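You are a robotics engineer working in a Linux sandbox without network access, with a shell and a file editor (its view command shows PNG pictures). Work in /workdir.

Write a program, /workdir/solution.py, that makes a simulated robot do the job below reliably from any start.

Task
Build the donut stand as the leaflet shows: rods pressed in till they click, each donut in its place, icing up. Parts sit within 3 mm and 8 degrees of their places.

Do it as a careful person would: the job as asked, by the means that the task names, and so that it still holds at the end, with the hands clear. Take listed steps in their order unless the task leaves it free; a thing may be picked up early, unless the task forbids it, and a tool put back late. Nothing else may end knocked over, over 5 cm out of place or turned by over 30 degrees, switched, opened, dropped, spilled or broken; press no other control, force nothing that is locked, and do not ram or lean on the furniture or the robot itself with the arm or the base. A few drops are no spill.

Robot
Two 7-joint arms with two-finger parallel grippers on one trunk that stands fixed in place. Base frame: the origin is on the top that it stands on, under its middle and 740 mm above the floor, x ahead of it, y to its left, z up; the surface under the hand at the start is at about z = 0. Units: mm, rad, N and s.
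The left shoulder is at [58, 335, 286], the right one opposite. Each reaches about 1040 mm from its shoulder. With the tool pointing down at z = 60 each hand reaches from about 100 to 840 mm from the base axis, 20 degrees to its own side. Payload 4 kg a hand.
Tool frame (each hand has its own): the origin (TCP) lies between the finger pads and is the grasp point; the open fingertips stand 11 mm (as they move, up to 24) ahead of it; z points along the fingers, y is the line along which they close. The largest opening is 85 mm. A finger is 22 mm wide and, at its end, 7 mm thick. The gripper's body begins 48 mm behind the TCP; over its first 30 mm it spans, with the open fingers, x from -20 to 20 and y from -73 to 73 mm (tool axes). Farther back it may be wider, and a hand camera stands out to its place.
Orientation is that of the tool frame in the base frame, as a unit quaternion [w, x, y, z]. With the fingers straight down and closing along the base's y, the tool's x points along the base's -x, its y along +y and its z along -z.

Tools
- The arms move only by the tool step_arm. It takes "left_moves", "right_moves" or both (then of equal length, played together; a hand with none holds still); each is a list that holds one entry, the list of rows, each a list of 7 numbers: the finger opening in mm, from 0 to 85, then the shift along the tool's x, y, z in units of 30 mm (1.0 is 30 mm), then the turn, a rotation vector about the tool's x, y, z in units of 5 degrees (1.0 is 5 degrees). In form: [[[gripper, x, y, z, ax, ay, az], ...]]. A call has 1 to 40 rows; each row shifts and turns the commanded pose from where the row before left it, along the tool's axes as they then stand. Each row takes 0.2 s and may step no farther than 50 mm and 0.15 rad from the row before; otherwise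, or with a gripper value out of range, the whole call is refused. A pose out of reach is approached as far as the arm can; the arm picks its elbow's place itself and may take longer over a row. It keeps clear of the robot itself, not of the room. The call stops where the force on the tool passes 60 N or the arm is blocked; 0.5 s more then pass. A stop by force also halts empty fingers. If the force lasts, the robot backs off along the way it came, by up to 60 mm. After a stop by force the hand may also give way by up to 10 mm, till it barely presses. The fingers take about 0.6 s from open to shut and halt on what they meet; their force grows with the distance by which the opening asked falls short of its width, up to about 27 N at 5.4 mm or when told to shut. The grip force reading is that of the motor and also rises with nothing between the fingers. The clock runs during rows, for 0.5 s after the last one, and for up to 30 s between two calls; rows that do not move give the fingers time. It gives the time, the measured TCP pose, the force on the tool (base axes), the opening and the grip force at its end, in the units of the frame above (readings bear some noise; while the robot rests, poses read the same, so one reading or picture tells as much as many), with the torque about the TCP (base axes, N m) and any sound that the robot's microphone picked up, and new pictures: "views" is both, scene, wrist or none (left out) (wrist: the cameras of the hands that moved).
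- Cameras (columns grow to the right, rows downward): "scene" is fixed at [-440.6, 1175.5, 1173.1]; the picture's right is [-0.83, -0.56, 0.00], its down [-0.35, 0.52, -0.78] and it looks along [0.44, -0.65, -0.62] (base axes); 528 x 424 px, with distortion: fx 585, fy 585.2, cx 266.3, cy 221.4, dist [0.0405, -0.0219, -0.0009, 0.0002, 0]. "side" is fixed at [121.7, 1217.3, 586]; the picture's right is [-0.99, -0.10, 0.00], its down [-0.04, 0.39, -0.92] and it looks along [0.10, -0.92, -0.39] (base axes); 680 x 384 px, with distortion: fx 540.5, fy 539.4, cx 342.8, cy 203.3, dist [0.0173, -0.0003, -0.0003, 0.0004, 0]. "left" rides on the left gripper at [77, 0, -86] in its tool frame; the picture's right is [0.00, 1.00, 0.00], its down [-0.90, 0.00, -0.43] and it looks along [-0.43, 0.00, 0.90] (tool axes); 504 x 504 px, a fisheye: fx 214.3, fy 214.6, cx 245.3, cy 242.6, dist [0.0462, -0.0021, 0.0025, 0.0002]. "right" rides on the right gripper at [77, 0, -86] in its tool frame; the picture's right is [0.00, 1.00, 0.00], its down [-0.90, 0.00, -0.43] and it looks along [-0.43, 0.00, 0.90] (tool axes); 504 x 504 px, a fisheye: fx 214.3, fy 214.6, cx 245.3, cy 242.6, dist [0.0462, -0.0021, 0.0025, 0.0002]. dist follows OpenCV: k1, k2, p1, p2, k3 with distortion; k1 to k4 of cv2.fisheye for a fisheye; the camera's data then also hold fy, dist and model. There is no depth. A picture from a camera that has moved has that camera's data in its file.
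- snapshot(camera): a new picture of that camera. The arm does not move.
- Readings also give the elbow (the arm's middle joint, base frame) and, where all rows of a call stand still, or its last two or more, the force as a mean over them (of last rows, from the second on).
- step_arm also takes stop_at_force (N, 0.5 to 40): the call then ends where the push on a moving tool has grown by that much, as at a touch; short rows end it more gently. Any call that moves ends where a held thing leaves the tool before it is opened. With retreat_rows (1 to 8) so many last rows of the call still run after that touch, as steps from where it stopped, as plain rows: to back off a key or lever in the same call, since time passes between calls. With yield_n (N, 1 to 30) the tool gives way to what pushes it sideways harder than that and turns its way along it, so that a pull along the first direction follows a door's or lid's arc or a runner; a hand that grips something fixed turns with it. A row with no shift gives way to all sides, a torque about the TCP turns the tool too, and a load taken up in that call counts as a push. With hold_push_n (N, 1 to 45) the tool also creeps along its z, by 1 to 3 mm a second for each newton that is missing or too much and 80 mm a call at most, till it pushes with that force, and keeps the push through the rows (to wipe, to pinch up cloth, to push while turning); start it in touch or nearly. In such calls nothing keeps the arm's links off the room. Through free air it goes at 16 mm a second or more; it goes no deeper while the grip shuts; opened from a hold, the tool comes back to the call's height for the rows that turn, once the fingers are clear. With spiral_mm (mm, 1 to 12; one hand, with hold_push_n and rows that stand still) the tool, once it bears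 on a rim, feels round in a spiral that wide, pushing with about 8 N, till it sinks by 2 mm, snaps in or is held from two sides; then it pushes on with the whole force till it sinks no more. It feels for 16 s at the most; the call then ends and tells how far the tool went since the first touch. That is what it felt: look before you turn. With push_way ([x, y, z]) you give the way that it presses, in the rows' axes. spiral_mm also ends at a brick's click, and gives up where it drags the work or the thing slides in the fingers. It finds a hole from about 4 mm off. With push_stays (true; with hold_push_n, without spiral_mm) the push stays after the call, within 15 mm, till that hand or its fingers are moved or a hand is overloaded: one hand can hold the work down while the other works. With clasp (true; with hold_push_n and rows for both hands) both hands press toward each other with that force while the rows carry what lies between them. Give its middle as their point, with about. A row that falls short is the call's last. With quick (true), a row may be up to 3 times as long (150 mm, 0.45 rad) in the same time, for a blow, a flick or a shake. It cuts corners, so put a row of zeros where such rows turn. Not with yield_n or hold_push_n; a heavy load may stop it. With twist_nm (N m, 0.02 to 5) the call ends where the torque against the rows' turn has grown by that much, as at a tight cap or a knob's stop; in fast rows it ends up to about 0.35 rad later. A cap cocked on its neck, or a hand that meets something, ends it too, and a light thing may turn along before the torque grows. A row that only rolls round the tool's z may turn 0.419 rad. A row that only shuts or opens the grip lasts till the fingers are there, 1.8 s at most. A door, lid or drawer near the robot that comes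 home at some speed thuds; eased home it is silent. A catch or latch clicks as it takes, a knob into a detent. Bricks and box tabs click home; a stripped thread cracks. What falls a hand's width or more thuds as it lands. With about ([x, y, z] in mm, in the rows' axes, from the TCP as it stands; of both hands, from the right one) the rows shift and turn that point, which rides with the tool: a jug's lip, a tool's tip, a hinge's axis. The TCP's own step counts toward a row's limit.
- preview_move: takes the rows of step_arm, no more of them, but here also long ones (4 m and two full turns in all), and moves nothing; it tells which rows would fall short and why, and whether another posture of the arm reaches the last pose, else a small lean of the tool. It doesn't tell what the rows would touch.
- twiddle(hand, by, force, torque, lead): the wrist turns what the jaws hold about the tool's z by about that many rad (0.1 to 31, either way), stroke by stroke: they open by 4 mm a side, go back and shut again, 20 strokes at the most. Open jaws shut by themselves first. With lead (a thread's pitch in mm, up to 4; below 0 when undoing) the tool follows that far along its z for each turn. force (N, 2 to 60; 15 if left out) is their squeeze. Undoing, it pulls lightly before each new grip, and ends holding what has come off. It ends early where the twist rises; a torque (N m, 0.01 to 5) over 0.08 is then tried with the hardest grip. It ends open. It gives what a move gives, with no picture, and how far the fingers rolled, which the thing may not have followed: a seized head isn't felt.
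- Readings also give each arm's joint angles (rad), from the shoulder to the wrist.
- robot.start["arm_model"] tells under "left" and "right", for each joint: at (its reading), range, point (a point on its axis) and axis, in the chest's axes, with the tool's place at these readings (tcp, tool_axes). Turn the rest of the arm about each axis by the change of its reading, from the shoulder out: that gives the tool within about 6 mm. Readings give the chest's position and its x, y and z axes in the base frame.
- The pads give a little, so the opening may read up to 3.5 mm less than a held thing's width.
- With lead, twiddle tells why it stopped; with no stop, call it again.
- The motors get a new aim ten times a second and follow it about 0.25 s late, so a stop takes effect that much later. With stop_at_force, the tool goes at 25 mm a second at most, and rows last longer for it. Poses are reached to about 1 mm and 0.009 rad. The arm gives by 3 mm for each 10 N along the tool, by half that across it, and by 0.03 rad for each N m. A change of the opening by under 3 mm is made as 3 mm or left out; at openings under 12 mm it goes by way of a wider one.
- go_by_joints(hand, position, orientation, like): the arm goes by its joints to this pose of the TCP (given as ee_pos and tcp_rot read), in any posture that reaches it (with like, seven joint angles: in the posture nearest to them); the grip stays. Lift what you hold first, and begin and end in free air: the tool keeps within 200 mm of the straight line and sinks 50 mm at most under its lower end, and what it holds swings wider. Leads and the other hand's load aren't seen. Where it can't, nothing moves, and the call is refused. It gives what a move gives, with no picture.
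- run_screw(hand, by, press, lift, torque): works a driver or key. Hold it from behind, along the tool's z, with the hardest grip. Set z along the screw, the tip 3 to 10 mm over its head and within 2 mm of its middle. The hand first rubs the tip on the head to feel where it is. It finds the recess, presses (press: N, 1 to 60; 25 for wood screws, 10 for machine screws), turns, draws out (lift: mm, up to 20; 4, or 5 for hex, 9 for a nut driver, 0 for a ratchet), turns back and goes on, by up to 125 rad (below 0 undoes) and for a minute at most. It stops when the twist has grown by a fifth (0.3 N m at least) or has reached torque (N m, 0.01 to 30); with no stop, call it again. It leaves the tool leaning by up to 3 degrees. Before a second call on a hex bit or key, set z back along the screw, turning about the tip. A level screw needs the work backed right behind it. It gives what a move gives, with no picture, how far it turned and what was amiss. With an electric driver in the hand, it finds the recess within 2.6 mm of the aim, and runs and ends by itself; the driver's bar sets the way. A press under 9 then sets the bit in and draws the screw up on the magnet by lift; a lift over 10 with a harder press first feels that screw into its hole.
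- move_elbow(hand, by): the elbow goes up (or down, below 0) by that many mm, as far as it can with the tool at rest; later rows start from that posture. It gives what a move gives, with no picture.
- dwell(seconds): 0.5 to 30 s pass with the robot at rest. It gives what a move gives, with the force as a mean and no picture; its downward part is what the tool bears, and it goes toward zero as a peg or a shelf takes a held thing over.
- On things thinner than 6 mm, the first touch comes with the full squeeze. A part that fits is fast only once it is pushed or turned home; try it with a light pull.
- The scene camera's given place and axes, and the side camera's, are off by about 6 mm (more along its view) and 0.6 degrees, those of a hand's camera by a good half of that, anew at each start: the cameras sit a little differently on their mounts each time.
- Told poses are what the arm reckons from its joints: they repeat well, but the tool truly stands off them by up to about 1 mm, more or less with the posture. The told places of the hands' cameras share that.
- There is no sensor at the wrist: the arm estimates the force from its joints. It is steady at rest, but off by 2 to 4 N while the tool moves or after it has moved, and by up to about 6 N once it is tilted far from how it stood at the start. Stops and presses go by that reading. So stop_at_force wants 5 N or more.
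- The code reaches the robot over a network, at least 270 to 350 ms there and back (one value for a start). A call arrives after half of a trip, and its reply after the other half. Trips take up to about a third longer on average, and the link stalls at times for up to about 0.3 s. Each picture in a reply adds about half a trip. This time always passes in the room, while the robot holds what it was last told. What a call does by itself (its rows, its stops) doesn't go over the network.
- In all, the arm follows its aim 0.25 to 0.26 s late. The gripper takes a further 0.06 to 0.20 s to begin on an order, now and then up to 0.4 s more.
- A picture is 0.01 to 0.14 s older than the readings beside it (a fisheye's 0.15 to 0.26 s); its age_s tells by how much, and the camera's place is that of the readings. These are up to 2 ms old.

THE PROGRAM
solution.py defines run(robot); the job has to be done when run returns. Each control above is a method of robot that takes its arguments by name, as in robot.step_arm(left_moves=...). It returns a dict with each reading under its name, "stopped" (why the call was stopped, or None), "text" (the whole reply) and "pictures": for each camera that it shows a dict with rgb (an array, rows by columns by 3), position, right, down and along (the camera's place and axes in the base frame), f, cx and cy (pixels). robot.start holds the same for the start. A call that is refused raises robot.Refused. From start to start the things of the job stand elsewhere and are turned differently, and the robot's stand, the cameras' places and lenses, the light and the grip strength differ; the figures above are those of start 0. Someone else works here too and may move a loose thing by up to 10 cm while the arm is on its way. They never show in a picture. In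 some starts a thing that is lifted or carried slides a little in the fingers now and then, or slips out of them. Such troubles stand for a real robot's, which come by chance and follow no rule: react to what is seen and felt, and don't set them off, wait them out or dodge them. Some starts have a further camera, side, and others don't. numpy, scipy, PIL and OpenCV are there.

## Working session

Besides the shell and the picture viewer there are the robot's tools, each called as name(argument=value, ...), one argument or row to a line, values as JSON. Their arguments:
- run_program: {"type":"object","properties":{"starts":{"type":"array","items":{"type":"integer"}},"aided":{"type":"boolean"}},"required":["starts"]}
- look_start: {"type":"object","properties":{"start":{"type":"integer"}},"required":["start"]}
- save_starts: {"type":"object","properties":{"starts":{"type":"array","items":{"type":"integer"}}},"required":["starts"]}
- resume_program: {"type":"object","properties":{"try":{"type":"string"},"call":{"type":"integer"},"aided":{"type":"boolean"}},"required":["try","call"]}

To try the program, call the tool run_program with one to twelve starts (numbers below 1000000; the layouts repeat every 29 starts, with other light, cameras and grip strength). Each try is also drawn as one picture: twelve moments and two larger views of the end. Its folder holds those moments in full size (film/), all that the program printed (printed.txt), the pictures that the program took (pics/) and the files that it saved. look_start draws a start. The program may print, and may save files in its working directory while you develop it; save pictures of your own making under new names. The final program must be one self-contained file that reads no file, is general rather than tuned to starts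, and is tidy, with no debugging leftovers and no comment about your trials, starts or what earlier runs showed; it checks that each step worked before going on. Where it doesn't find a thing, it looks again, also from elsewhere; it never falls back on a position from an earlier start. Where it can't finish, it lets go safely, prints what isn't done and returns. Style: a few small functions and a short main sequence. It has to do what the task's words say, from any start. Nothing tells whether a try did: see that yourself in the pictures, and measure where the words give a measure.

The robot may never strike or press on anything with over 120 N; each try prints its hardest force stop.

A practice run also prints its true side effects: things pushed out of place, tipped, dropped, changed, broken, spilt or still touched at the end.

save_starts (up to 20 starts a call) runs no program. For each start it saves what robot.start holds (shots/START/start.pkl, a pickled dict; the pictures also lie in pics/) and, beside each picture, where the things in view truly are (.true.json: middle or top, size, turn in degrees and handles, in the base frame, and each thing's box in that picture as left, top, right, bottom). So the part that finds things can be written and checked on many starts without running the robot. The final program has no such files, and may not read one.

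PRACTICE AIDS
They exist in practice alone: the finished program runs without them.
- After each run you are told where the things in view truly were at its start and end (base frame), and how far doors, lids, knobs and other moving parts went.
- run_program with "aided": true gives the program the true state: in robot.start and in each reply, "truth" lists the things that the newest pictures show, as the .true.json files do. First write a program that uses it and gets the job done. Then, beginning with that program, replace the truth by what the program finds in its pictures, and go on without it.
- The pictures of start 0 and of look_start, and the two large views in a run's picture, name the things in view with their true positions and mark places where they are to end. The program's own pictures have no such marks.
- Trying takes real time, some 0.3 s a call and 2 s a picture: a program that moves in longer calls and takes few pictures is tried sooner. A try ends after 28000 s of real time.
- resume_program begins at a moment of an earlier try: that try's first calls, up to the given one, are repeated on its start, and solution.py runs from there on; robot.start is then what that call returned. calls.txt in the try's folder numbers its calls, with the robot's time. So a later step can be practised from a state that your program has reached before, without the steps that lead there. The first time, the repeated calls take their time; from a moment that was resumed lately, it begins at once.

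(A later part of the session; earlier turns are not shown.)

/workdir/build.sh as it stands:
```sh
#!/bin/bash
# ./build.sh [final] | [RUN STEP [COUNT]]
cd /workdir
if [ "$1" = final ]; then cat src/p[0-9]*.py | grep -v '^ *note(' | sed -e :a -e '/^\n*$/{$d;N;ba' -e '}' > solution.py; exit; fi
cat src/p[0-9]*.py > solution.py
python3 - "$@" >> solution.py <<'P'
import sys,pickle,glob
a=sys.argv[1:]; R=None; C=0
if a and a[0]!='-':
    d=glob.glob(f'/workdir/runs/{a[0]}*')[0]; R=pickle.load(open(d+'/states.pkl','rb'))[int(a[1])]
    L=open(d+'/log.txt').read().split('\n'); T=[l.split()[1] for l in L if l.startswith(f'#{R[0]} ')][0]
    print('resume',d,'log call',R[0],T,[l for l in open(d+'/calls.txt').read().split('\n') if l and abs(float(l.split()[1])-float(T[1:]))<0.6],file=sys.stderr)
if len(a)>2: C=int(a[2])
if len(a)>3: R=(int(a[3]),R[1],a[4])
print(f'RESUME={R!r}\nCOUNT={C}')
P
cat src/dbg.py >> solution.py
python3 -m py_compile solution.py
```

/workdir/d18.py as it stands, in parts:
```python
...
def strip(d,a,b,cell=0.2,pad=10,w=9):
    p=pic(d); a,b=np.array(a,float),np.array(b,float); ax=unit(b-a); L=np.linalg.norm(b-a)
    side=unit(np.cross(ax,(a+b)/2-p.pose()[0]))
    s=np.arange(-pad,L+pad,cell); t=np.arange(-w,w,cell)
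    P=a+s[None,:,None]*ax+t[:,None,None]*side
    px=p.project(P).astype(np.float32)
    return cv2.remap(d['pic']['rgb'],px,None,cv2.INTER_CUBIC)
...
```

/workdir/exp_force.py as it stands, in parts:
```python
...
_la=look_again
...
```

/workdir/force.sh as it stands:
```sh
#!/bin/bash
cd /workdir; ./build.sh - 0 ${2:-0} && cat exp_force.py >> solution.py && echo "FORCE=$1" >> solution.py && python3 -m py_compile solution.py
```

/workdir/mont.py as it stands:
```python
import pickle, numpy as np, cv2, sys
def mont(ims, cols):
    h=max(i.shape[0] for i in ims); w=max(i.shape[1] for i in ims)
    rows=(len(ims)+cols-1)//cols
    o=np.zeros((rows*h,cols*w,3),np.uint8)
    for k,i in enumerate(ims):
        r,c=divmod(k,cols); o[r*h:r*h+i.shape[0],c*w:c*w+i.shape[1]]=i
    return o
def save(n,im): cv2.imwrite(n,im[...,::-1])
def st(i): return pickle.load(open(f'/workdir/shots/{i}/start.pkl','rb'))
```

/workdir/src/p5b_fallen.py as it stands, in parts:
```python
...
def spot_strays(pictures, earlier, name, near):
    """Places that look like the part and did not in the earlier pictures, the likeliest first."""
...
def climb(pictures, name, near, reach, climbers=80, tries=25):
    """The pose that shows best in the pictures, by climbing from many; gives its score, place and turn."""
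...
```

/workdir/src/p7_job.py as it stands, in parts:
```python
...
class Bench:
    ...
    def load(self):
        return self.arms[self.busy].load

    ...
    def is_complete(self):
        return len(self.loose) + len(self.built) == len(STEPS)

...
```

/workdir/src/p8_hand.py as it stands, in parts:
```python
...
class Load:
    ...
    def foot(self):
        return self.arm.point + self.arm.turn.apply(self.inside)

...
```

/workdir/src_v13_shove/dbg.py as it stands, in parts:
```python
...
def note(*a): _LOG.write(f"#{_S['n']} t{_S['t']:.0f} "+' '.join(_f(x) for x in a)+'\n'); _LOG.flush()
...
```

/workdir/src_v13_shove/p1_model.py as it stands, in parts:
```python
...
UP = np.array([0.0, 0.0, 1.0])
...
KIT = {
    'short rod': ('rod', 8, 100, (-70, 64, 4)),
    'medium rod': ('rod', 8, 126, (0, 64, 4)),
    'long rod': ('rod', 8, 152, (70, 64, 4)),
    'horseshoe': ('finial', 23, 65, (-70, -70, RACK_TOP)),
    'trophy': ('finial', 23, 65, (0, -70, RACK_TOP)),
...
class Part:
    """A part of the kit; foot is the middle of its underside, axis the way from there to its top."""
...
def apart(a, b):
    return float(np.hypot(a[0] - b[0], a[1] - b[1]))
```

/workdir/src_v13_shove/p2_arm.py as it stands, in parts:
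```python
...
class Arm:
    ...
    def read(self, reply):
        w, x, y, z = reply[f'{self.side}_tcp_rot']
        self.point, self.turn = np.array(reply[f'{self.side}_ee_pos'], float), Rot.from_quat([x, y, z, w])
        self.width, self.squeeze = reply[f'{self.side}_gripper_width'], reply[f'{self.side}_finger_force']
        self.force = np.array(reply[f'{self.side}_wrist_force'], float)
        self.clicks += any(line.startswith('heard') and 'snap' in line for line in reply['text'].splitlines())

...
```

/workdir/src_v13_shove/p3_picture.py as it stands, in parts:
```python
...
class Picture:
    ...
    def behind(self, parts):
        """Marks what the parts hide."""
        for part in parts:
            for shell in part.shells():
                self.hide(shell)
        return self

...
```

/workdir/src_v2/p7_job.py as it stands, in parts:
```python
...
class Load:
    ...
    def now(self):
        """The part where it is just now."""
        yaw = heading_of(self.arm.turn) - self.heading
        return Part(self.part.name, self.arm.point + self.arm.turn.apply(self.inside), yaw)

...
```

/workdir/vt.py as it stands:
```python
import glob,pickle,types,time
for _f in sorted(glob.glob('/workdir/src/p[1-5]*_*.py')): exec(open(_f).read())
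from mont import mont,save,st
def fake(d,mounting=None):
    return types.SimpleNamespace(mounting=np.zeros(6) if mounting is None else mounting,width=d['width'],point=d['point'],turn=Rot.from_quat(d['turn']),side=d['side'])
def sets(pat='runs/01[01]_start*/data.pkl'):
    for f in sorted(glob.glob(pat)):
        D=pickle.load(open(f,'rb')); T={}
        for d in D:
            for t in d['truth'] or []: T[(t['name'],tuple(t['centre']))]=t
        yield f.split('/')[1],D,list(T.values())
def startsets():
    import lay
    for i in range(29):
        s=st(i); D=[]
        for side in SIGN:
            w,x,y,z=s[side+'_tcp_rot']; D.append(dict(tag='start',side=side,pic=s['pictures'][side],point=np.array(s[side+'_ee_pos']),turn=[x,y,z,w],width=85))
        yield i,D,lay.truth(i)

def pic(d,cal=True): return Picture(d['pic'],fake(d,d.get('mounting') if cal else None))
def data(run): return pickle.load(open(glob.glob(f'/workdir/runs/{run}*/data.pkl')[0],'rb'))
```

```bash
cd /workdir && ./build.sh final && python3 lint.py && sed -n '/^def open_ground/,/^# -.*the job/p' src/p9_main.py && sed -n '/^def reach_round/,/^def shut_gently/p' src/p8_hand.py && sed -n '/^def looks/,/^def showing/p' src/p5b_fallen.py
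```

```text
BIG resting_place 25
unused top []
undefined set()
1823 lines
def open_ground(bench, grasp):
    """A place for the ring in the hand, away from other parts and best on the tray, where the hand has most room."""
    def merit(place):
        room = len(setting(bench, bench.busy, ring, place, grasp))
        return room > 0, min(45, clearance(place.foot[None], bench.blocks())), place.foot[2] < RACK_TOP, room

    ring, spots = bench.load.part, [*bench.tray, *at(bench.rack, [[x, 60, RACK_TOP] for x in (-70, 0, 70)])]
    return max((Part(ring.name, spot) for spot in spots), key=merit)


def lift_out(bench, ring, headings):
    """Takes a ring across its level diameter, and lets go of it on open ground, where it falls flat."""
    holds = [Grasp(p, tip_offset(p, ring.width, above, along), ring.width, 16, headings, abs(p) / 60 + cost)
             for p in (0, -20, 20, -36, 36) for above, along, cost in ((3, 0, 0), (3, -6, 0.5), (3, 6, 0.5), (8, 0, 1))]
    close_on(bench, *go_over(bench, ways_to(bench, ring, holds, bench.blocks(ring))))
    bench.load.grasp.headings = ALL_ROUND
    place = open_ground(bench, bench.load.grasp)
    put_down(bench, Part(ring.name, place.foot + 18 * UP))


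def turn_over(bench, donut):
    """Stands a donut on its rim on the tray, takes a new hold with the hand more upright, and tips it on from there."""
    take(bench, donut)
    load, arm, pitch = bench.load, bench.load.arm, bench.load.grasp.pitch
    middle = load.inside + load.grasp.turn.inv().apply(donut.height / 2 * UP)
    leaning, upright = (Grasp(p, [22, 0, 27] - attitude(0, p).apply(middle), donut.width, 13)
                        for p in (pitch + 90, pitch + 52))
    spot = open_ground(bench, upright)
    leaning.headings = [way.heading for way in setting(bench, arm.side, donut, spot, upright)]
    way = carry(bench, spot, leaning)
    arm.move(way.low, 10)
    if not arm.rows_through([upright.pose(spot, way.heading)]):
        raise Trouble('there is no room to turn it over')
    arm.grip(leaning.opening)
    arm.glide(*upright.pose(spot, way.heading))
    shut_gently(arm)
    arm.move(arm.aim + 8 * UP)
    arm.glide(way.low + 8 * UP, way.turn)
    arm.move(way.low + 3 * UP)
    release(load)
    way.leave(arm)


def right_ring(bench, ring):
    """Looks closely at a ring that has moved, and rights it if need be; tells whether it was handled."""
    score, middle, turn = pose_at(bench, ring.name, ring.foot, bench.built + bench.rings(settled=True))
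    axis, floor, is_known = turn.apply(UP), bench.floor(middle), ring in bench.loose
    leans = abs(axis[2]) < 0.9 or middle[2] > floor + ring.height / 2 + 7
    note('stray ring', ring.name, score, middle, axis, floor, is_known)
    if score < 0.25:
        return False
    if leans or floor == BASE_TOP or not is_known or (ring.name == 'dough' and not options(bench, ring)):
        ring = Part(ring.name, np.array([*middle[:2], max(floor, middle[2] - 12)]), bearing_of(axis))
        bench.loose = [part for part in bench.loose if not part.is_ring or apart(part.foot, middle) > 20] + [ring]
        lift_out(bench, ring, (0, 180) if leans else ALL_ROUND)
    elif ring.name == 'dough':
        turn_over(bench, ring)
    else:
        bench.settled.append(ring.foot)
        return False
    return True


def right_rings(bench, pictures, name):
    """Sees to it that all discs and donuts lie flat and icing up; one that does not show so is sought in any pose."""
    earlier = [picture.behind(Part(name, spot) for spot in bench.tray) for picture in bench.first_pictures]
    bench.settled = [spot for spot in bench.settled if apart(spot, bench.mishap) > 20]
    for _ in range(5):
        now = [picture.behind(part for part in bench.loose if part.is_ring) for picture in pictures]
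        spots = [] if bench.is_complete() else spot_strays(now, earlier, name, bench.mishap)[:2]
        moved = sorted(bench.rings(settled=False), key=lambda ring: ring.name != 'dough')
        if not any(right_ring(bench, ring) for ring in [Part(name, spot) for spot in spots] + moved):
            return
        pictures = look_again(bench, name)


def make_good(bench, name, place):
    """Looks again after a mishap. A part that has not strayed is sought in the rack, a rod also loose in its bush."""
    pictures = look_again(bench, name)
    goal = bench.goal(name, place)
    if not goal.is_ring:
        in_bush = goal.kind == 'rod' and bench.setbacks[name] % 2 == 0
        bench.update(find_stray(bench, pictures, goal) or (goal if in_bush else bench.in_rack(name)))
    elif bench.setbacks[name] % 4 or not options(bench, goal):  # now and then, go on with another one
        right_rings(bench, pictures, name)


# ---------------------------------------------------------------- the job
def reach_round(arm, part, grasp, low, up):
    """Lowers the open fingers round the part; beside one that lies they feel for the ground. Gives their place."""
    arm.move(low + 55 * up)
    arm.move(low + 40 * up)
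    if not arm.move(arm.aim + low + 8 * part.lying * up - arm.point, 10, stop_at_force=7):
        if not part.is_ring or arm.point[2] > low[2] + 6:
            raise Trouble('the fingers met something')
        arm.move(arm.point + 2 * UP)  # the tray's rim
    if part.lying and not arm.sink(15):
        growth = (fingertip(grasp.opening) - fingertip(grasp.width)) * arm.facing.apply(UP)[2]
        low = arm.point + (1 + growth) * UP
        arm.move(low)
    return low


def shut_gently(arm):
def looks(picture, name, rgb):
    """How much colours look like the part's body, like its print, and like its white card."""
    if not KIT[name][3]:
        return [np.max([likeness(rgb, other, 0.5) for other in KIT if KIT[other][0] == KIT[name][0]], 0)]
    logs, bright = np.log(rgb + 3), rgb[..., 0] / picture.bench_grey
    red, yellow = logs[..., 0] - logs[..., 1], logs[..., 1] - logs[..., 2]
    card = np.clip(2.5 - 14 * np.ptp(logs, axis=-1), 0, 1) * np.clip(4 * (bright - 1), 0, 1)
    if KIT[name][0] == 'rod':
        return [np.clip((yellow - 0.12) / 0.6, 0, 1)]
    if name == 'sign':
        slate = np.clip(6 * (0.8 - bright), 0, 1) * np.clip(2.5 - 16 * abs(red + 0.03), 0, 1)
        return slate, np.clip(8 * yellow, 0, 1) * (abs(red) < 0.1), card
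    cap = likeness(rgb, name)
    return cap, cap if name == 'rose' else np.clip(5 * yellow - 0.4, 0, 1) * (red > 0), card


def spot_strays(pictures, earlier, name, near):
    """Places that look like the part and did not in the earlier pictures, the likeliest first."""
    def scored(picture):
        return search(picture, lambda rgb, seen: [np.where(seen, looks(picture, name, rgb)[0], 0.2)],
                      [(body, 0, 1), (around, 0, -0.8)], near * [1, 1, 0] + 14 * UP, 330, yaws)

    kind, half = KIT[name][0], KIT[name][2] / 2 - 2
    body, around, yaws = {'finial': (circle(5), circle(24), [0]),
                          'sign': (field(-30, 30, -6, 6, 3), border(-46, 46, -34, 34), range(0, 180, 10)),
                          'rod': (field(-half, half, 0, 0), field(-half, half, -10, 10, 20), range(0, 180, 2))
                          }.get(kind, (circle(13), circle(38), [0]))
    places = scored(pictures[0])[0]
    now, before = (np.max([scored(picture)[1] for picture in group], 0) for group in (pictures, earlier))
    news = cv2.GaussianBlur(now - 0.8 * cv2.dilate(before, np.ones((13, 13))).clip(0.2) + 0.16, (0, 0), 1)
    scores = news - np.linalg.norm(places[..., :2] - near[:2], axis=-1) / 700
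    peaks = (scores == cv2.dilate(scores, np.ones((31, 31)))) & (news > 0.2)
    return places[peaks][np.argsort(-scores[peaks])]


def showing(picture, name, places, turns, points):
```

```bash
cd /workdir && cat exp_force.py && ls runs | tail -6
```

```text
_build=build_in; _DROPS=collections.Counter(); _SINCE={}
def _wanted(b,name):
    if 'finial' in FORCE and name==('rose','horseshoe','trophy')[int(abs(b.tray[0][0]+b.tray[0][1])*10)%3]: return FORCE['finial']
    if 'rod' in FORCE and name==('short rod','medium rod','long rod')[int(abs(b.tray[0][0]+b.tray[0][1])*10)%3]: return FORCE['rod']
    return FORCE.get(name,0) if name not in ('finial','rod') else 0
def build_in(b,place):
    part=b.load.part; arm=b.load.arm; goal=b.goal(part.name,place)
    if _DROPS[part.name]<_wanted(b,part.name):
        _DROPS[part.name]+=1; _SINCE[part.name]=b.setbacks[part.name]; rng=np.random.default_rng(int(abs(b.base[0]*1000))+sum(_DROPS.values()))
        mode=rng.uniform()
        if mode<0.15 and goal.kind!='rod':
            _S['hover']=1; return _build(b,place)
        s=rng.uniform(0.0,0.9); spot=np.array([*(arm.aim[:2]*(1-s)+s*goal.foot[:2]+rng.uniform(-40,40,2)*s),arm.aim[2]+5])
        if mode<0.55 and goal.kind=='donut': s=0.3; spot=arm.aim+[*rng.uniform(-45,45,2),5]
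        arm.glide(spot,spin(rng.uniform(-70,70)*s)*arm.facing*Rot.from_euler('xy',rng.normal(0,5,2),degrees=True))
        arm.grip(min(85,arm.width+8)); note('FORCED',arm.point)
        raise Slipped('forced drop')
    return _build(b,place)
_ms=measure_stray
def measure_stray(b,name,spot):
    r=_ms(b,name,spot)
    if KIT[name][0]=='finial': note('TRUE',str([(t['centre'],t['yaw'],t['tilt']) for t in _S['truth'] or [] if name in t['name']]))
    return r
def _play(b):
    part=b.built[-1]
    blocks=[k for k in b.blocks(part) if apart(k,part.foot)>5 or k[6]>part.foot[2]+1]
    arm,_,g,way=go_over(b,ways_to(b,part,grasps(part),blocks))
    arm.move(way.low+2*UP,10,stop_at_force=7); mid=arm.aim
    for s in (1,-1,1,-1):
        arm.move(mid+s*13*arm.facing.apply([0,1,0]),CREEP,stop_at_force=5); d=(arm.point-mid)@arm.facing.apply([0,1,0]); f=np.linalg.norm(arm.force)
        arm.move(mid); arm.look()
        note('PLAY',d,f,part.foot,str([t['centre'][:2] for t in _S['truth'] if 'chocolate' in t['name'] and apart(t['centre'],part.foot)<10]))
    way.leave(arm)
_ds=do_step
class _GiveUp(Exception): pass
def do_step(b,name,place):
    if _S.get('over'): return
    try: _ds(b,name,place)
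    except (Trouble,_GiveUp) as t: print('GAVE UP',name); note('GAVE UP',name); _S['over']=1
    if FORCE.get('play') and (name,place)==('chocolate','right'):
        try: _play(b)
        except Trouble as t: note('PLAY failed',t); b.arms[b.busy].rise()
_mg=make_good
def make_good(b,name,place):
    if b.setbacks[name]>_SINCE.get(name,0)+4: raise _GiveUp()
    return _mg(b,name,place)

_carry=carry
def carry(b,goal,grasp):
    way=_carry(b,goal,grasp)
    if _S.pop('hover',0):
        arm=b.load.arm; arm.grip(min(85,arm.width+8)); note('FORCED hover',arm.point); raise Slipped('forced drop')
    return way
_la=look_again
def look_again(b,name):
    r=_la(b,name)
    if KIT[name][0] in ('disc','donut'):
        note('LOOSE',str([(p.name[:3],*map(int,p.foot.round()),'W'*int(b.is_wedged(p))) for p in b.loose if p.is_ring and (p.name in (name,'dough') or b.is_wedged(p))]))
        note('TRUE',str([(t['name'][:3],*map(int,t['centre']),t['tilt']) for t in _S['truth'] or [] if ('donut' in t['name'] or 'disc' in t['name']) and t['tilt']>3]))
    return r
057_start144
058_start145
058_start146
058_start147
058_start148
058_start149
```

```bash
cd /workdir && python3 - <<'P'
s=open('exp_force.py').read()
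s=s[:s.index('_la=look_again')]+'''_la=look_again
def _tilted(): return str([(t['name'][:3],*map(int,t['centre']),t['tilt']) for t in _S['truth'] or [] if ('donut' in t['name'] or 'disc' in t['name']) and 3<t['tilt']])
def look_again(b,name):
    r=_la(b,name)
    if KIT[name][0] in ('disc','donut'): note('LOOSE',b.is_complete(),str([(p.name[:3],*map(int,p.foot.round())) for p in b.rings(False)]),'TRUE',_tilted())
    return r
_pa=pose_at
def pose_at(b,name,spot,others):
    r=_pa(b,name,spot,others)
    if not KIT[name][3]: note('TRUE near',str([(t['name'][:3],*map(int,t['centre']),t['tilt']) for t in _S['truth'] or [] if apart(t['centre'],r[1])<45]))
    return r
'''
open('exp_force.py','w').write(s)
P
cat > t_ring2.py <<'P'
from vt import *
for run,lo,hi,built,near in (('058_start145',675,700,0,(303,90,250)),('058_start146',1122,1146,0,(230,-30,250)),('057_start140',443,468,0,(340,380,250)),('058_start147',0,12,0,(300,200,250))):
    D=data(run); first=[pic(d,False) for d in D[:3]]; now=[d for d in D if lo<=d['n']<=hi and abs(d['point'][2]-330)<2]
    d=[x for x in D if x['n']>hi and x['loose']][:1] or now[-1:]; d=d[0]
    tray=[f for n,f,y in next(x for x in D if x['step'])['loose'] if KIT[n][0]=='donut']
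    rings=[Part(n,f) for n,f,y in d['loose'] if KIT[n][0]=='donut' and f[0]<470 and (run!='057_start140' or n!='dough')]
    P=[pic(x).behind([Part(n,f,y) for n,f,y in d['built']]+rings) for x in now]
    E=[p.behind(Part('dough',s) for s in tray) for p in first]
    print(run,len(P),[(r.name[:3],*r.foot[:2].round()) for r in rings]); print('   ',spot_strays(P,E,'vanilla',np.array(near,float)).round().tolist())
P
python3 t_ring2.py; ./force.sh "{'vanilla':2,'chocolate':2,'strawberry':2,'disc':2}" 12
```

```text
058_start145 9 [('cho', np.float64(243.0), np.float64(414.0)), ('cho', np.float64(278.0), np.float64(241.0)), ('dou', np.float64(271.0), np.float64(197.0)), ('dou', np.float64(449.0), np.float64(85.0))]
    [[183.0, 60.0, 14.0], [333.0, 48.0, 14.0], [375.0, 141.0, 14.0], [195.0, -66.0, 14.0], [477.0, 141.0, 14.0], [261.0, 276.0, 14.0], [477.0, 33.0, 14.0], [477.0, -54.0, 14.0], [252.0, 219.0, 14.0], [489.0, 207.0, 14.0], [492.0, 297.0, 14.0], [297.0, -183.0, 14.0], [45.0, 12.0, 14.0], [192.0, -192.0, 14.0]]
058_start146 9 [('van', np.float64(291.0), np.float64(212.0)), ('dou', np.float64(266.0), np.float64(-63.0))]
    [[218.0, -105.0, 14.0], [221.0, 33.0, 14.0], [74.0, 9.0, 14.0], [293.0, -213.0, 14.0], [269.0, 213.0, 14.0], [494.0, -6.0, 14.0], [98.0, -255.0, 14.0], [236.0, -315.0, 14.0], [494.0, -81.0, 14.0], [365.0, -360.0, 14.0], [488.0, -282.0, 14.0], [341.0, 288.0, 14.0], [482.0, -360.0, 14.0]]
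057_start140 9 [('cho', np.float64(220.0), np.float64(330.0)), ('cho', np.float64(220.0), np.float64(406.0)), ('str', np.float64(297.0), np.float64(408.0)), ('str', np.float64(292.0), np.float64(328.0)), ('van', np.float64(388.0), np.float64(354.0)), ('van', np.float64(376.0), np.float64(408.0))]
    [[328.0, 359.0, 14.0], [352.0, 545.0, 14.0], [274.0, 476.0, 14.0], [478.0, 263.0, 14.0], [478.0, 197.0, 14.0], [349.0, 95.0, 14.0], [472.0, 122.0, 14.0], [211.0, 638.0, 14.0]]
058_start147 3 [('van', np.float64(366.0), np.float64(318.0)), ('van', np.float64(360.0), np.float64(238.0)), ('van', np.float64(372.0), np.float64(396.0)), ('str', np.float64(288.0), np.float64(324.0)), ('str', np.float64(282.0), np.float64(246.0)), ('str', np.float64(296.0), np.float64(400.0)), ('cho', np.float64(210.0), np.float64(330.0)), ('cho', np.float64(216.0), np.float64(408.0)), ('cho', np.float64(204.0), np.float64(252.0))]
    [[378.0, 260.0, 14.0]]
```

```bash
cd /workdir && sed -i 's/elif bench.setbacks\[name\] % 4 or not options/elif bench.setbacks[name] % 5 or not options/' src/p9_main.py && ./force.sh "{'vanilla':3,'chocolate':3,'strawberry':3,'disc':3}" 9
```

```text
(no output)
```

run_program(
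  starts=[145,146,148,150],
  aided=true,
)

```text
start 145: the program ran to its end; ended at 1607 s after 718 calls; force stops 0; side effects: none; picture: runs/059_start145/film.png
truly, at the start (base frame, mm): marble base middle [279.0, 38.0, 12.0], turned -113.0 degrees; oak disc middle [269.0, -210.0, 26.0], turned -70.0 degrees; strawberry ring donut middle [320.0, 414.0, 18.0], turned -129.0 degrees; vanilla ring donut middle [399.0, 414.0, 18.0], turned -82.0 degrees; chocolate ring donut middle [241.0, 414.0, 18.0], turned -35.0 degrees; horseshoe finial middle [205.0, -238.0, 52.0], turned -70.0 degrees; oak disc middle [294.0, -281.0, 26.0], turned -70.0 degrees; chocolate ring donut middle [241.0, 335.0, 18.0], turned 153.0 degrees; strawberry ring donut middle [320.0, 335.0, 18.0], turned -160.0 degrees; vanilla ring donut middle [399.0, 335.0, 18.0], turned -113.0 degrees; strawberry ring donut middle [320.0, 256.0, 18.0], turned -66.0 degrees; trophy finial middle [228.0, -304.0, 51.0], turned -70.0 degrees; oak disc middle [319.0, -351.0, 26.0], turned -70.0 degrees; vanilla ring donut middle [399.0, 256.0, 18.0], turned 122.0 degrees; chocolate ring donut middle [241.0, 256.0, 18.0], turned 169.0 degrees; rose finial middle [252.0, -370.0, 51.0], turned -70.0 degrees
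truly, at the end (base frame, mm): marble base middle [279.0, 38.0, 12.0], turned -113.0 degrees; oak disc middle [331.0, 119.0, 30.0], turned 35.0 degrees; strawberry ring donut middle [320.0, 414.0, 18.0], turned -129.0 degrees; vanilla ring donut middle [399.0, 414.0, 18.0], turned -82.0 degrees; chocolate ring donut middle [241.0, 414.0, 18.0], turned -35.0 degrees; horseshoe finial middle [205.0, -238.0, 52.0], turned -70.0 degrees; oak disc middle [294.0, 32.0, 30.0], turned -142.0 degrees; chocolate ring donut middle [296.0, 34.0, 48.0], turned 120.0 degrees; strawberry ring donut middle [331.0, 117.0, 48.0], turned -120.0 degrees; vanilla ring donut middle [399.0, 335.0, 18.0], turned -113.0 degrees; strawberry ring donut middle [320.0, 256.0, 18.0], turned -66.0 degrees; trophy finial middle [228.0, -304.0, 51.0], turned -70.0 degrees; oak disc middle [256.0, -56.0, 30.0], turned 117.0 degrees; vanilla ring donut middle [254.0, -13.0, 43.0], turned 122.0 degrees; chocolate ring donut middle [241.0, 256.0, 18.0], turned 169.0 degrees; rose finial middle [252.0, -370.0, 51.0], turned -70.0 degrees
The disc (left): forced drop.
The disc (left): forced drop.
The disc (left): forced drop.
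The strawberry slipped above its place.
The chocolate slipped above its place.
The vanilla (right): forced drop.
The vanilla (right): it is not to be seen, or no hand has room at it.
The vanilla (right): it is not to be seen, or no hand has room at it.
The vanilla (right): it is not to be seen, or no hand has room at it.
The vanilla (right): it is not to be seen, or no hand has room at it.
GAVE UP vanilla
The donut stand is built.

start 146: the program ran to its end; ended at 1102 s after 487 calls; force stops 0; side effects: none; picture: runs/059_start146/film.png
truly, at the start (base frame, mm): marble base middle [266.0, -164.0, 12.0], turned 18.0 degrees; oak disc middle [330.0, -381.0, 26.0], turned -84.0 degrees; strawberry ring donut middle [209.0, 213.0, 18.0], turned -124.0 degrees; vanilla ring donut middle [288.0, 220.0, 18.0], turned -77.0 degrees; chocolate ring donut middle [131.0, 207.0, 18.0], turned -30.0 degrees; horseshoe finial middle [260.0, -393.0, 52.0], turned -84.0 degrees; oak disc middle [338.0, -455.0, 26.0], turned -84.0 degrees; chocolate ring donut middle [137.0, 128.0, 18.0], turned 158.0 degrees; strawberry ring donut middle [216.0, 135.0, 18.0], turned -155.0 degrees; vanilla ring donut middle [295.0, 141.0, 18.0], turned -108.0 degrees; strawberry ring donut middle [223.0, 56.0, 18.0], turned -61.0 degrees; trophy finial middle [268.0, -463.0, 51.0], turned -84.0 degrees; oak disc middle [346.0, -530.0, 26.0], turned -84.0 degrees; vanilla ring donut middle [302.0, 63.0, 18.0], turned 127.0 degrees; chocolate ring donut middle [144.0, 49.0, 18.0], turned 174.0 degrees; rose finial middle [275.0, -533.0, 51.0], turned -84.0 degrees
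truly, at the end (base frame, mm): marble base middle [266.0, -164.0, 12.0], turned 18.0 degrees; oak disc middle [260.0, -149.0, 30.0], turned -118.0 degrees; strawberry ring donut middle [162.0, 649.0, 13.0], turned 85.0 degrees; vanilla ring donut middle [288.0, 220.0, 18.0], turned -77.0 degrees; chocolate ring donut middle [127.0, 208.0, 18.0], turned -28.0 degrees; horseshoe finial middle [260.0, -393.0, 52.0], turned -84.0 degrees; oak disc middle [170.0, -178.0, 30.0], turned -56.0 degrees; chocolate ring donut middle [137.0, 128.0, 18.0], turned 158.0 degrees; strawberry ring donut middle [218.0, 130.0, 18.0], turned -153.0 degrees; vanilla ring donut middle [295.0, 141.0, 18.0], turned -108.0 degrees; strawberry ring donut middle [223.0, 56.0, 18.0], turned -61.0 degrees; trophy finial middle [268.0, -463.0, 51.0], turned -84.0 degrees; oak disc middle [351.0, -118.0, 30.0], turned -36.0 degrees; vanilla ring donut middle [302.0, 63.0, 18.0], turned 127.0 degrees; chocolate ring donut middle [144.0, 49.0, 18.0], turned 174.0 degrees; rose finial middle [275.0, -533.0, 51.0], turned -84.0 degrees
The disc (left): forced drop.
The disc slipped above its place.
The disc (middle): forced drop.
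The strawberry (left): forced drop.
The strawberry (left): it is not to be seen, or no hand has room at it.
The strawberry (left): it is not to be seen, or no hand has room at it.
The strawberry (left): it is not to be seen, or no hand has room at it.
The strawberry (left): it is not to be seen, or no hand has room at it.
GAVE UP strawberry
The donut stand is built.

start 148: the program ran to its end; ended at 871 s after 341 calls; force stops 0; side effects: none; picture: runs/059_start148/film.png
truly, at the start (base frame, mm): marble base middle [277.0, -353.0, 12.0], turned -87.0 degrees; oak disc middle [262.0, -557.0, 26.0], turned -90.0 degrees; strawberry ring donut middle [320.0, 14.0, 18.0], turned -129.0 degrees; vanilla ring donut middle [399.0, 14.0, 18.0], turned -82.0 degrees; chocolate ring donut middle [241.0, 14.0, 18.0], turned -35.0 degrees; horseshoe finial middle [192.0, -563.0, 52.0], turned -90.0 degrees; oak disc middle [263.0, -632.0, 26.0], turned -90.0 degrees; chocolate ring donut middle [241.0, -65.0, 18.0], turned 153.0 degrees; strawberry ring donut middle [320.0, -65.0, 18.0], turned -160.0 degrees; vanilla ring donut middle [399.0, -65.0, 18.0], turned -113.0 degrees; strawberry ring donut middle [320.0, -144.0, 18.0], turned -66.0 degrees; trophy finial middle [193.0, -633.0, 51.0], turned -90.0 degrees; oak disc middle [263.0, -707.0, 26.0], turned -90.0 degrees; vanilla ring donut middle [399.0, -144.0, 18.0], turned 122.0 degrees; chocolate ring donut middle [241.0, -144.0, 18.0], turned 169.0 degrees; rose finial middle [193.0, -703.0, 51.0], turned -90.0 degrees
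truly, at the end (base frame, mm): marble base middle [277.0, -353.0, 12.0], turned -87.0 degrees; oak disc middle [262.0, -557.0, 26.0], turned -90.0 degrees; strawberry ring donut middle [320.0, 14.0, 18.0], turned -129.0 degrees; vanilla ring donut middle [399.0, 14.0, 18.0], turned -82.0 degrees; chocolate ring donut middle [241.0, 14.0, 18.0], turned -35.0 degrees; horseshoe finial middle [192.0, -563.0, 52.0], turned -90.0 degrees; oak disc middle [263.0, -632.0, 26.0], turned -90.0 degrees; chocolate ring donut middle [241.0, -65.0, 18.0], turned 153.0 degrees; strawberry ring donut middle [320.0, -65.0, 18.0], turned -160.0 degrees; vanilla ring donut middle [399.0, -65.0, 18.0], turned -113.0 degrees; strawberry ring donut middle [320.0, -144.0, 18.0], turned -66.0 degrees; trophy finial middle [193.0, -633.0, 51.0], turned -90.0 degrees; oak disc middle [256.0, -581.0, 37.0], turned -88.0 degrees; vanilla ring donut middle [399.0, -144.0, 18.0], turned 122.0 degrees; chocolate ring donut middle [241.0, -144.0, 18.0], turned 169.0 degrees; rose finial middle [193.0, -703.0, 51.0], turned -90.0 degrees
The disc (left): forced drop.
The disc (left): it is not to be seen, or no hand has room at it.
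The disc (left): it is not to be seen, or no hand has room at it.
The disc (left): it is not to be seen, or no hand has room at it.
The disc (left): it is not to be seen, or no hand has room at it.
GAVE UP disc
The donut stand is built.

start 150: the program ran to its end; ended at 1850 s after 839 calls; force stops 0; side effects: none; picture: runs/059_start150/film.png
truly, at the start (base frame, mm): marble base middle [236.0, -374.0, 12.0], turned 88.0 degrees; oak disc middle [271.0, -606.0, 26.0], turned -99.0 degrees; strawberry ring donut middle [242.0, 9.0, 18.0], turned -134.0 degrees; vanilla ring donut middle [321.0, 3.0, 18.0], turned -87.0 degrees; chocolate ring donut middle [163.0, 15.0, 18.0], turned -40.0 degrees; horseshoe finial middle [201.0, -599.0, 52.0], turned -99.0 degrees; oak disc middle [259.0, -680.0, 26.0], turned -99.0 degrees; chocolate ring donut middle [157.0, -64.0, 18.0], turned 148.0 degrees; strawberry ring donut middle [236.0, -70.0, 18.0], turned -165.0 degrees; vanilla ring donut middle [315.0, -76.0, 18.0], turned -118.0 degrees; strawberry ring donut middle [230.0, -149.0, 18.0], turned -71.0 degrees; trophy finial middle [189.0, -668.0, 51.0], turned -99.0 degrees; oak disc middle [247.0, -754.0, 26.0], turned -99.0 degrees; vanilla ring donut middle [308.0, -155.0, 18.0], turned 117.0 degrees; chocolate ring donut middle [151.0, -142.0, 18.0], turned 164.0 degrees; rose finial middle [178.0, -738.0, 51.0], turned -99.0 degrees
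truly, at the end (base frame, mm): marble base middle [236.0, -374.0, 12.0], turned 88.0 degrees; oak disc middle [223.0, -278.0, 30.0], turned -32.0 degrees; strawberry ring donut middle [206.0, -24.0, 18.0], turned -130.0 degrees; vanilla ring donut middle [321.0, 3.0, 18.0], turned -87.0 degrees; chocolate ring donut middle [163.0, 15.0, 18.0], turned -40.0 degrees; horseshoe finial middle [141.0, -565.0, 24.0], turned -130.0 degrees; oak disc middle [220.0, -373.0, 30.0], turned 164.0 degrees; chocolate ring donut middle [157.0, -64.0, 18.0], turned 148.0 degrees; strawberry ring donut middle [218.0, -468.0, 48.0], turned 75.0 degrees; vanilla ring donut middle [315.0, -76.0, 18.0], turned -118.0 degrees; strawberry ring donut middle [221.0, -320.0, 43.0], turned -97.0 degrees; trophy finial middle [189.0, -668.0, 51.0], turned -99.0 degrees; oak disc middle [218.0, -469.0, 30.0], turned -137.0 degrees; vanilla ring donut middle [308.0, -155.0, 18.0], turned 117.0 degrees; chocolate ring donut middle [242.0, -156.0, 18.0], turned 91.0 degrees; rose finial middle [178.0, -738.0, 51.0], turned -99.0 degrees
The disc (left): forced drop.
The disc (left): forced drop.
The disc (left): forced drop.
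The strawberry (left): forced drop.
The strawberry (left): forced drop.
The strawberry (left): it is not to be seen, or no hand has room at it.
The strawberry (left): it is not to be seen, or no hand has room at it.
The strawberry (left): it is not to be seen, or no hand has room at it.
The strawberry slipped above its place.
The chocolate (middle): forced drop.
The chocolate (middle): it is not to be seen, or no hand has room at it.
The chocolate (middle): it is not to be seen, or no hand has room at it.
The chocolate (middle): it is not to be seen, or no hand has room at it.
The chocolate (middle): it is not to be seen, or no hand has room at it.
GAVE UP chocolate
The donut stand is built.
```

```bash
cd /workdir; for k in 145 146 148 150; do echo == $k; grep -E "TROUBLE|FORCED|LOOSE|TRUE|stray ring|GAVE|take |STEP" runs/059_start$k/log.txt | cut -c1-190 | sed -n '8,$p' | awk '{k=$3; if(k=="TROUBLE" && $5=="is"){n++} if(n<1 || (n<5 && 0)) print; else if(k=="STEP"||k=="FORCED"){n=0;print}}' | tail -32; done
```

```text
== 145
#279 t607 TROUBLE forced drop
#287 t635 LOOSE True [('dis', 349, 6, 0)] TRUE [('oak', 349, 4, 22, 42)]
#298 t654 TRUE near [('oak', 349, 4, 22, 42)]
#298 t654 stray ring disc 0.70 [349.50 2.58 20.47] [0.65 -0.25 0.72] 0.00 True
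#298 t654 take disc left 0 56 180 1.21
#328 t736 LOOSE True [] TRUE []
#328 t736 take disc left -36 56 40 0.46
#347 t768 FORCED [305.50 -19.60 250.00]
#347 t768 TROUBLE forced drop
#356 t798 LOOSE True [('dis', 305, -19, 24)] TRUE []
#368 t822 TRUE near [('oak', 304, -20, 30, 0)]
#368 t822 stray ring disc 0.70 [304.10 -19.53 30.00] [0.33 0.20 -0.92] 24.00 True
#368 t822 take disc right 0 56 220 0.90
#397 t896 LOOSE True [] TRUE []
#397 t896 take disc left -36 56 40 0.46
#430 t952 STEP 4 disc middle
#430 t952 take disc left -28 56 80 0.66
#469 t1017 STEP 5 disc right
#469 t1017 take disc left -36 56 40 0.43
#504 t1073 STEP 6 strawberry left
#504 t1073 take strawberry left -28 54 320 0.86
#532 t1129 FORCED hover [334.70 120.10 200.60]
#539 t1137 STEP 7 chocolate middle
#539 t1137 take chocolate left -36 54 60 0.84
#562 t1175 FORCED hover [297.80 33.50 200.90]
#569 t1182 STEP 8 vanilla right
#569 t1182 take vanilla right -36 54 180 0.82
#592 t1227 FORCED [244.20 -9.80 251.00]
#592 t1227 TROUBLE forced drop
#616 t1310 LOOSE True [('van', 250, -12, 24)] TRUE [('van', 254, -13, 43, 20)]
#629 t1341 TRUE near [('van', 254, -13, 43, 20)]
#629 t1341 stray ring vanilla 0.26 [244.72 -7.31 38.53] [-0.76 0.63 0.12] 24.00 True
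== 146
#176 t394 take disc right -36 56 60 0.57
#195 t426 FORCED [309.30 -344.90 249.50]
#195 t426 TROUBLE forced drop
#203 t455 LOOSE True [('dis', 328, -253, 0)] TRUE [('oak', 330, -253, 6, 180)]
#216 t479 TRUE near [('oak', 330, -253, 6, 180)]
#216 t479 stray ring disc 0.69 [327.57 -253.36 7.65] [-0.39 -0.12 0.91] 0.00 True
#216 t479 take disc right -36 56 60 0.75
#236 t521 FORCED hover [169.20 -175.00 199.50]
#243 t529 STEP 4 disc middle
#243 t529 take disc right -28 56 40 0.57
#262 t558 FORCED [290.60 -323.40 249.70]
#262 t558 TROUBLE forced drop
#270 t587 LOOSE True [('dis', 292, -322, 0)] TRUE [('oak', 330, -253, 6, 180)]
#283 t610 TRUE near [('oak', 294, -322, 6, 0)]
#283 t610 stray ring disc 0.69 [291.77 -323.35 6.89] [0.26 0.20 -0.94] 0.00 True
#283 t610 take disc right -28 56 300 1.06
#321 t684 STEP 5 disc right
#321 t684 take disc right -36 56 80 1.16
#356 t734 STEP 6 strawberry left
#356 t734 take strawberry right -36 54 0 0.83
#378 t777 FORCED [199.40 163.50 250.50]
#378 t777 TROUBLE forced drop
#394 t827 LOOSE True [('dou', 160, 649, 0)] TRUE [('oak', 260, -149, 30, 180), ('str', 162, 649, 13, 180)]
#406 t851 TRUE near [('str', 162, 649, 13, 180)]
#406 t851 stray ring dough 0.55 [162.16 648.55 14.62] [-0.00 -0.03 -1.00] 0.00 True
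== 148
#172 t372 take disc right -36 56 60 0.94
#191 t406 FORCED [261.10 -575.00 249.40]
#191 t406 TROUBLE forced drop
#215 t488 LOOSE False [] TRUE []
#228 t520 TRUE near [('oak', 262, -557, 26, 0), ('oak', 256, -581, 37, 0)]
#228 t520 stray ring disc 0.55 [256.50 -584.60 38.64] [0.12 0.99 -0.08] 20.00 False
== 150
#381 t818 take disc right -36 56 40 0.56
#414 t871 STEP 4 disc middle
#414 t871 take disc right -28 56 40 0.71
#450 t931 STEP 5 disc right
#450 t931 take disc right -36 56 0 0.48
#483 t992 STEP 6 strawberry left
#483 t992 take strawberry right -36 54 0 0.93
#505 t1035 FORCED [219.60 -10.40 250.00]
#505 t1035 TROUBLE forced drop
#513 t1058 LOOSE True [('str', 207, -24, 5)] TRUE []
#526 t1084 TRUE near [('str', 206, -24, 18, 0)]
#526 t1084 stray ring strawberry 0.54 [207.18 -24.25 21.76] [-0.05 0.08 1.00] 5.00 True
#526 t1084 take strawberry right -36 54 0 0.94
#548 t1124 FORCED [228.00 -319.40 250.40]
#548 t1124 TROUBLE forced drop
#556 t1149 LOOSE True [('str', 222, -321, 24)] TRUE [('str', 221, -320, 43, 20)]
#568 t1174 TRUE near [('oak', 223, -278, 30, 0), ('str', 221, -320, 43, 20)]
#568 t1174 stray ring strawberry 0.51 [220.02 -322.08 41.40] [-0.03 0.95 -0.31] 24.00 True
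#656 t1415 FORCED hover [220.10 -468.10 200.60]
#663 t1423 STEP 7 chocolate middle
#663 t1423 take chocolate right -28 54 100 0.59
#685 t1457 FORCED [109.80 -135.50 250.30]
#685 t1457 TROUBLE forced drop
#693 t1486 LOOSE True [('dou', 193, -162, 5), ('str', 219, -323, 24)] TRUE [('str', 221, -320, 43, 20), ('cho', 193, -161, 18, 180)]
#706 t1512 TRUE near [('cho', 193, -161, 18, 180)]
#706 t1512 stray ring dough 0.62 [192.62 -160.34 16.96] [-0.05 -0.10 -0.99] 5.00 True
#706 t1512 take dough right -42 54 100 0.63
#753 t1616 LOOSE True [('cho', 243, -156, 5), ('str', 219, -323, 24)] TRUE [('str', 221, -320, 43, 20)]
#766 t1644 TRUE near [('cho', 242, -156, 18, 0)]
#766 t1644 stray ring chocolate 0.51 [241.83 -156.41 18.24] [0.15 0.03 0.99] 5.00 True
#777 t1674 TRUE near [('oak', 223, -278, 30, 0), ('str', 221, -320, 43, 20)]
#777 t1674 stray ring strawberry 0.51 [220.39 -321.85 41.86] [-0.03 0.95 -0.32] 24.00 True
```

```bash
cd /workdir && python3 - <<'P'
import pickle,cv2,numpy as np
ims=[]
for run in (145,146,148,150):
    D=pickle.load(open(f'runs/059_start{run}/data.pkl','rb'))
    d=D[-2]; print(run,d['n'],d['point'].round())
    ims.append(cv2.resize(d['pic']['rgb'][60:330,90:410],None,fx=2,fy=2,interpolation=cv2.INTER_CUBIC))
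cv2.imwrite('/tmp/v.png',np.vstack([np.hstack(ims[:2]),np.hstack(ims[2:])])[...,::-1])
P
```

```text
145 712 [ 128. -124.  184.]
146 481 [172. 584. 186.]
148 335 [ 224. -668.  185.]
150 834 [ 263. -350.  250.]
```

View /tmp/v.png

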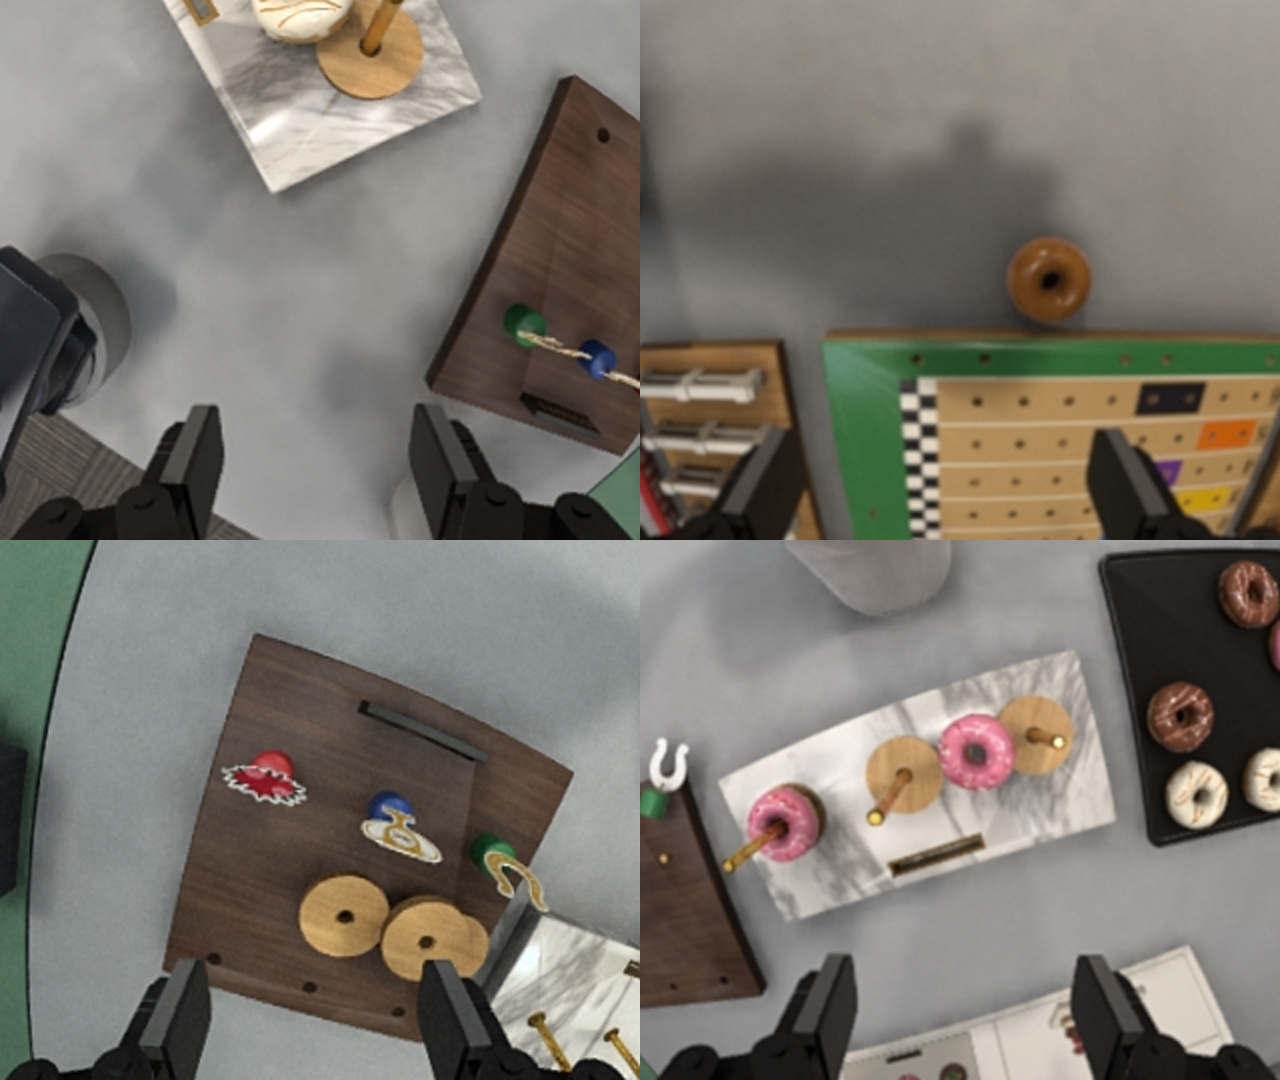

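```bash
cd /workdir && cat > t_ring3.py <<'P'
from vt import *
import re,ast,sys
cases=[]
for d in sorted(glob.glob('runs/059_*')+glob.glob('runs/06*')):
    D=pickle.load(open(d+'/data.pkl','rb')); L=open(d+'/log.txt').read().split('\n'); seen=set()
    for i,l in enumerate(L):
        if 'TRUE near' in l and 'stray ring' in L[i+1]:
            n=int(l.split()[0][1:]); T=ast.literal_eval(l.split('TRUE near ')[1]); w=L[i+1].split(); name=w[4]; m=np.array([float(x.strip('[]')) for x in w[6:9]])
            V=[x for x in D if x['n']<=n][-4:]
            T=[t for t in T if (t[0]=='oak')==(name=='disc')]
            t=min(T,key=lambda t:np.linalg.norm(np.array(t[1:4])-m)) if T else None
            key=(t,) if t else tuple((m/20).round())
            if key in seen: continue
            seen.add(key); cases.append((d[5:],name,t,m,V))
def run(variant):
    for d,name,t,m,V in cases:
        built=[Part(n,f,y) for n,f,y in V[0]['built']]; loose=[Part(n,f,y) for n,f,y in V[0]['loose'] if KIT[n][0] in('disc','donut') and apart(f,m)>15]
        P=[pic(x).behind(variant(name,built+loose)) for x in V]
        s,c,r=climb(P,name,climb(P,name,np.array([*m[:2],20]),16)[1],2); a=r.apply(UP)
        print('  ',d,name[:4],t,'->',round(s,2),(c-t[1:4]).round() if t else c.round(),'tilt',round(np.degrees(np.arccos(abs(a[2])))),flush=True)
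if __name__=='__main__':
    base=ring_scores
    def ring_scores(p,n,pl,tu): return base(p,n,pl,tu)+0.15*(tu.apply(UP)[:,2]**2-1)
    print('prior, all masks'); run(lambda n,ps:ps)
    print('prior, tall masks'); run(lambda n,ps:[p for p in ps if p.kind!='disc'])
P
timeout 560 python3 t_ring3.py
```

```text
prior, all masks
   059_start145 disc ('oak', 295, -51, 30, 0) -> 0.68 [ 0.  0. -1.] tilt 14
   059_start145 disc ('oak', 327, -195, 26, 0) -> 0.7 [-1.  2.  2.] tilt 5
   059_start145 disc ('oak', 349, 4, 22, 42) -> 0.7 [ 0. -1. -1.] tilt 47
   059_start145 disc ('oak', 304, -20, 30, 0) -> 0.7 [0. 0. 1.] tilt 25
   059_start145 vani ('van', 254, -13, 43, 20) -> 0.26 [-9.  5. -4.] tilt 84
   059_start146 disc ('oak', 330, -253, 6, 180) -> 0.69 [-2. -0.  1.] tilt 26
   059_start146 disc ('oak', 294, -322, 6, 0) -> 0.69 [-2. -1.  0.] tilt 21
   059_start146 doug ('str', 162, 649, 13, 180) -> 0.56 [ 1. -0.  2.] tilt 7
   059_start148 disc ('oak', 256, -581, 37, 0) -> 0.47 [-0. -7. -1.] tilt 87
   059_start150 disc ('oak', 237, -590, 34, 18) -> 0.57 [-6.  1. -1.] tilt 86
   059_start150 disc ('oak', 304, -751, 26, 0) -> 0.7 [ 0. -1.  2.] tilt 6
   059_start150 disc ('oak', 303, -749, 26, 0) -> 0.7 [-0. -1.  2.] tilt 5
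   059_start150 disc ('oak', 197, -596, 33, 18) -> 0.68 [-1. -1.  3.] tilt 14
   059_start150 disc ('oak', 306, -760, 26, 0) -> 0.7 [-1. -0.  1.] tilt 10
   059_start150 stra ('str', 206, -24, 18, 0) -> 0.55 [ 1. -1.  4.] tilt 5
   059_start150 stra ('str', 221, -320, 43, 20) -> 0.51 [-1. -2. -1.] tilt 73
   059_start150 doug ('cho', 193, -161, 18, 180) -> 0.62 [-0.  1. -1.] tilt 6
   059_start150 choc ('cho', 242, -156, 18, 0) -> 0.51 [ 1. -0.  1.] tilt 19
prior, tall masks
   059_start145 disc ('oak', 295, -51, 30, 0) -> 0.68 [ 0.  0. -1.] tilt 14
   059_start145 disc ('oak', 327, -195, 26, 0) -> 0.7 [-1.  2.  2.] tilt 5
   059_start145 disc ('oak', 349, 4, 22, 42) -> 0.7 [ 0. -1. -1.] tilt 47
   059_start145 disc ('oak', 304, -20, 30, 0) -> 0.7 [0. 0. 1.] tilt 25
   059_start145 vani ('van', 254, -13, 43, 20) -> 0.34 [1. 3. 6.] tilt 24
   059_start146 disc ('oak', 330, -253, 6, 180) -> 0.69 [-2. -0.  1.] tilt 26
   059_start146 disc ('oak', 294, -322, 6, 0) -> 0.69 [-2. -1.  0.] tilt 21
   059_start146 doug ('str', 162, 649, 13, 180) -> 0.56 [ 1. -0.  2.] tilt 7
   059_start148 disc ('oak', 256, -581, 37, 0) -> 0.61 [  8. -53.  -9.] tilt 16
   059_start150 disc ('oak', 237, -590, 34, 18) -> 0.55 [-2. -1.  0.] tilt 79
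   059_start150 disc ('oak', 304, -751, 26, 0) -> 0.7 [ 0. -1.  2.] tilt 6
   059_start150 disc ('oak', 303, -749, 26, 0) -> 0.7 [-0. -1.  2.] tilt 5
   059_start150 disc ('oak', 197, -596, 33, 18) -> 0.68 [-1. -1.  2.] tilt 20
   059_start150 disc ('oak', 306, -760, 26, 0) -> 0.7 [-1. -0.  1.] tilt 10
   059_start150 stra ('str', 206, -24, 18, 0) -> 0.55 [ 1. -1.  4.] tilt 5
   059_start150 stra ('str', 221, -320, 43, 20) -> 0.52 [-1. -1. -1.] tilt 33
   059_start150 doug ('cho', 193, -161, 18, 180) -> 0.62 [-0.  1. -1.] tilt 6
   059_start150 choc ('cho', 242, -156, 18, 0) -> 0.51 [ 1. -0.  1.] tilt 19
```

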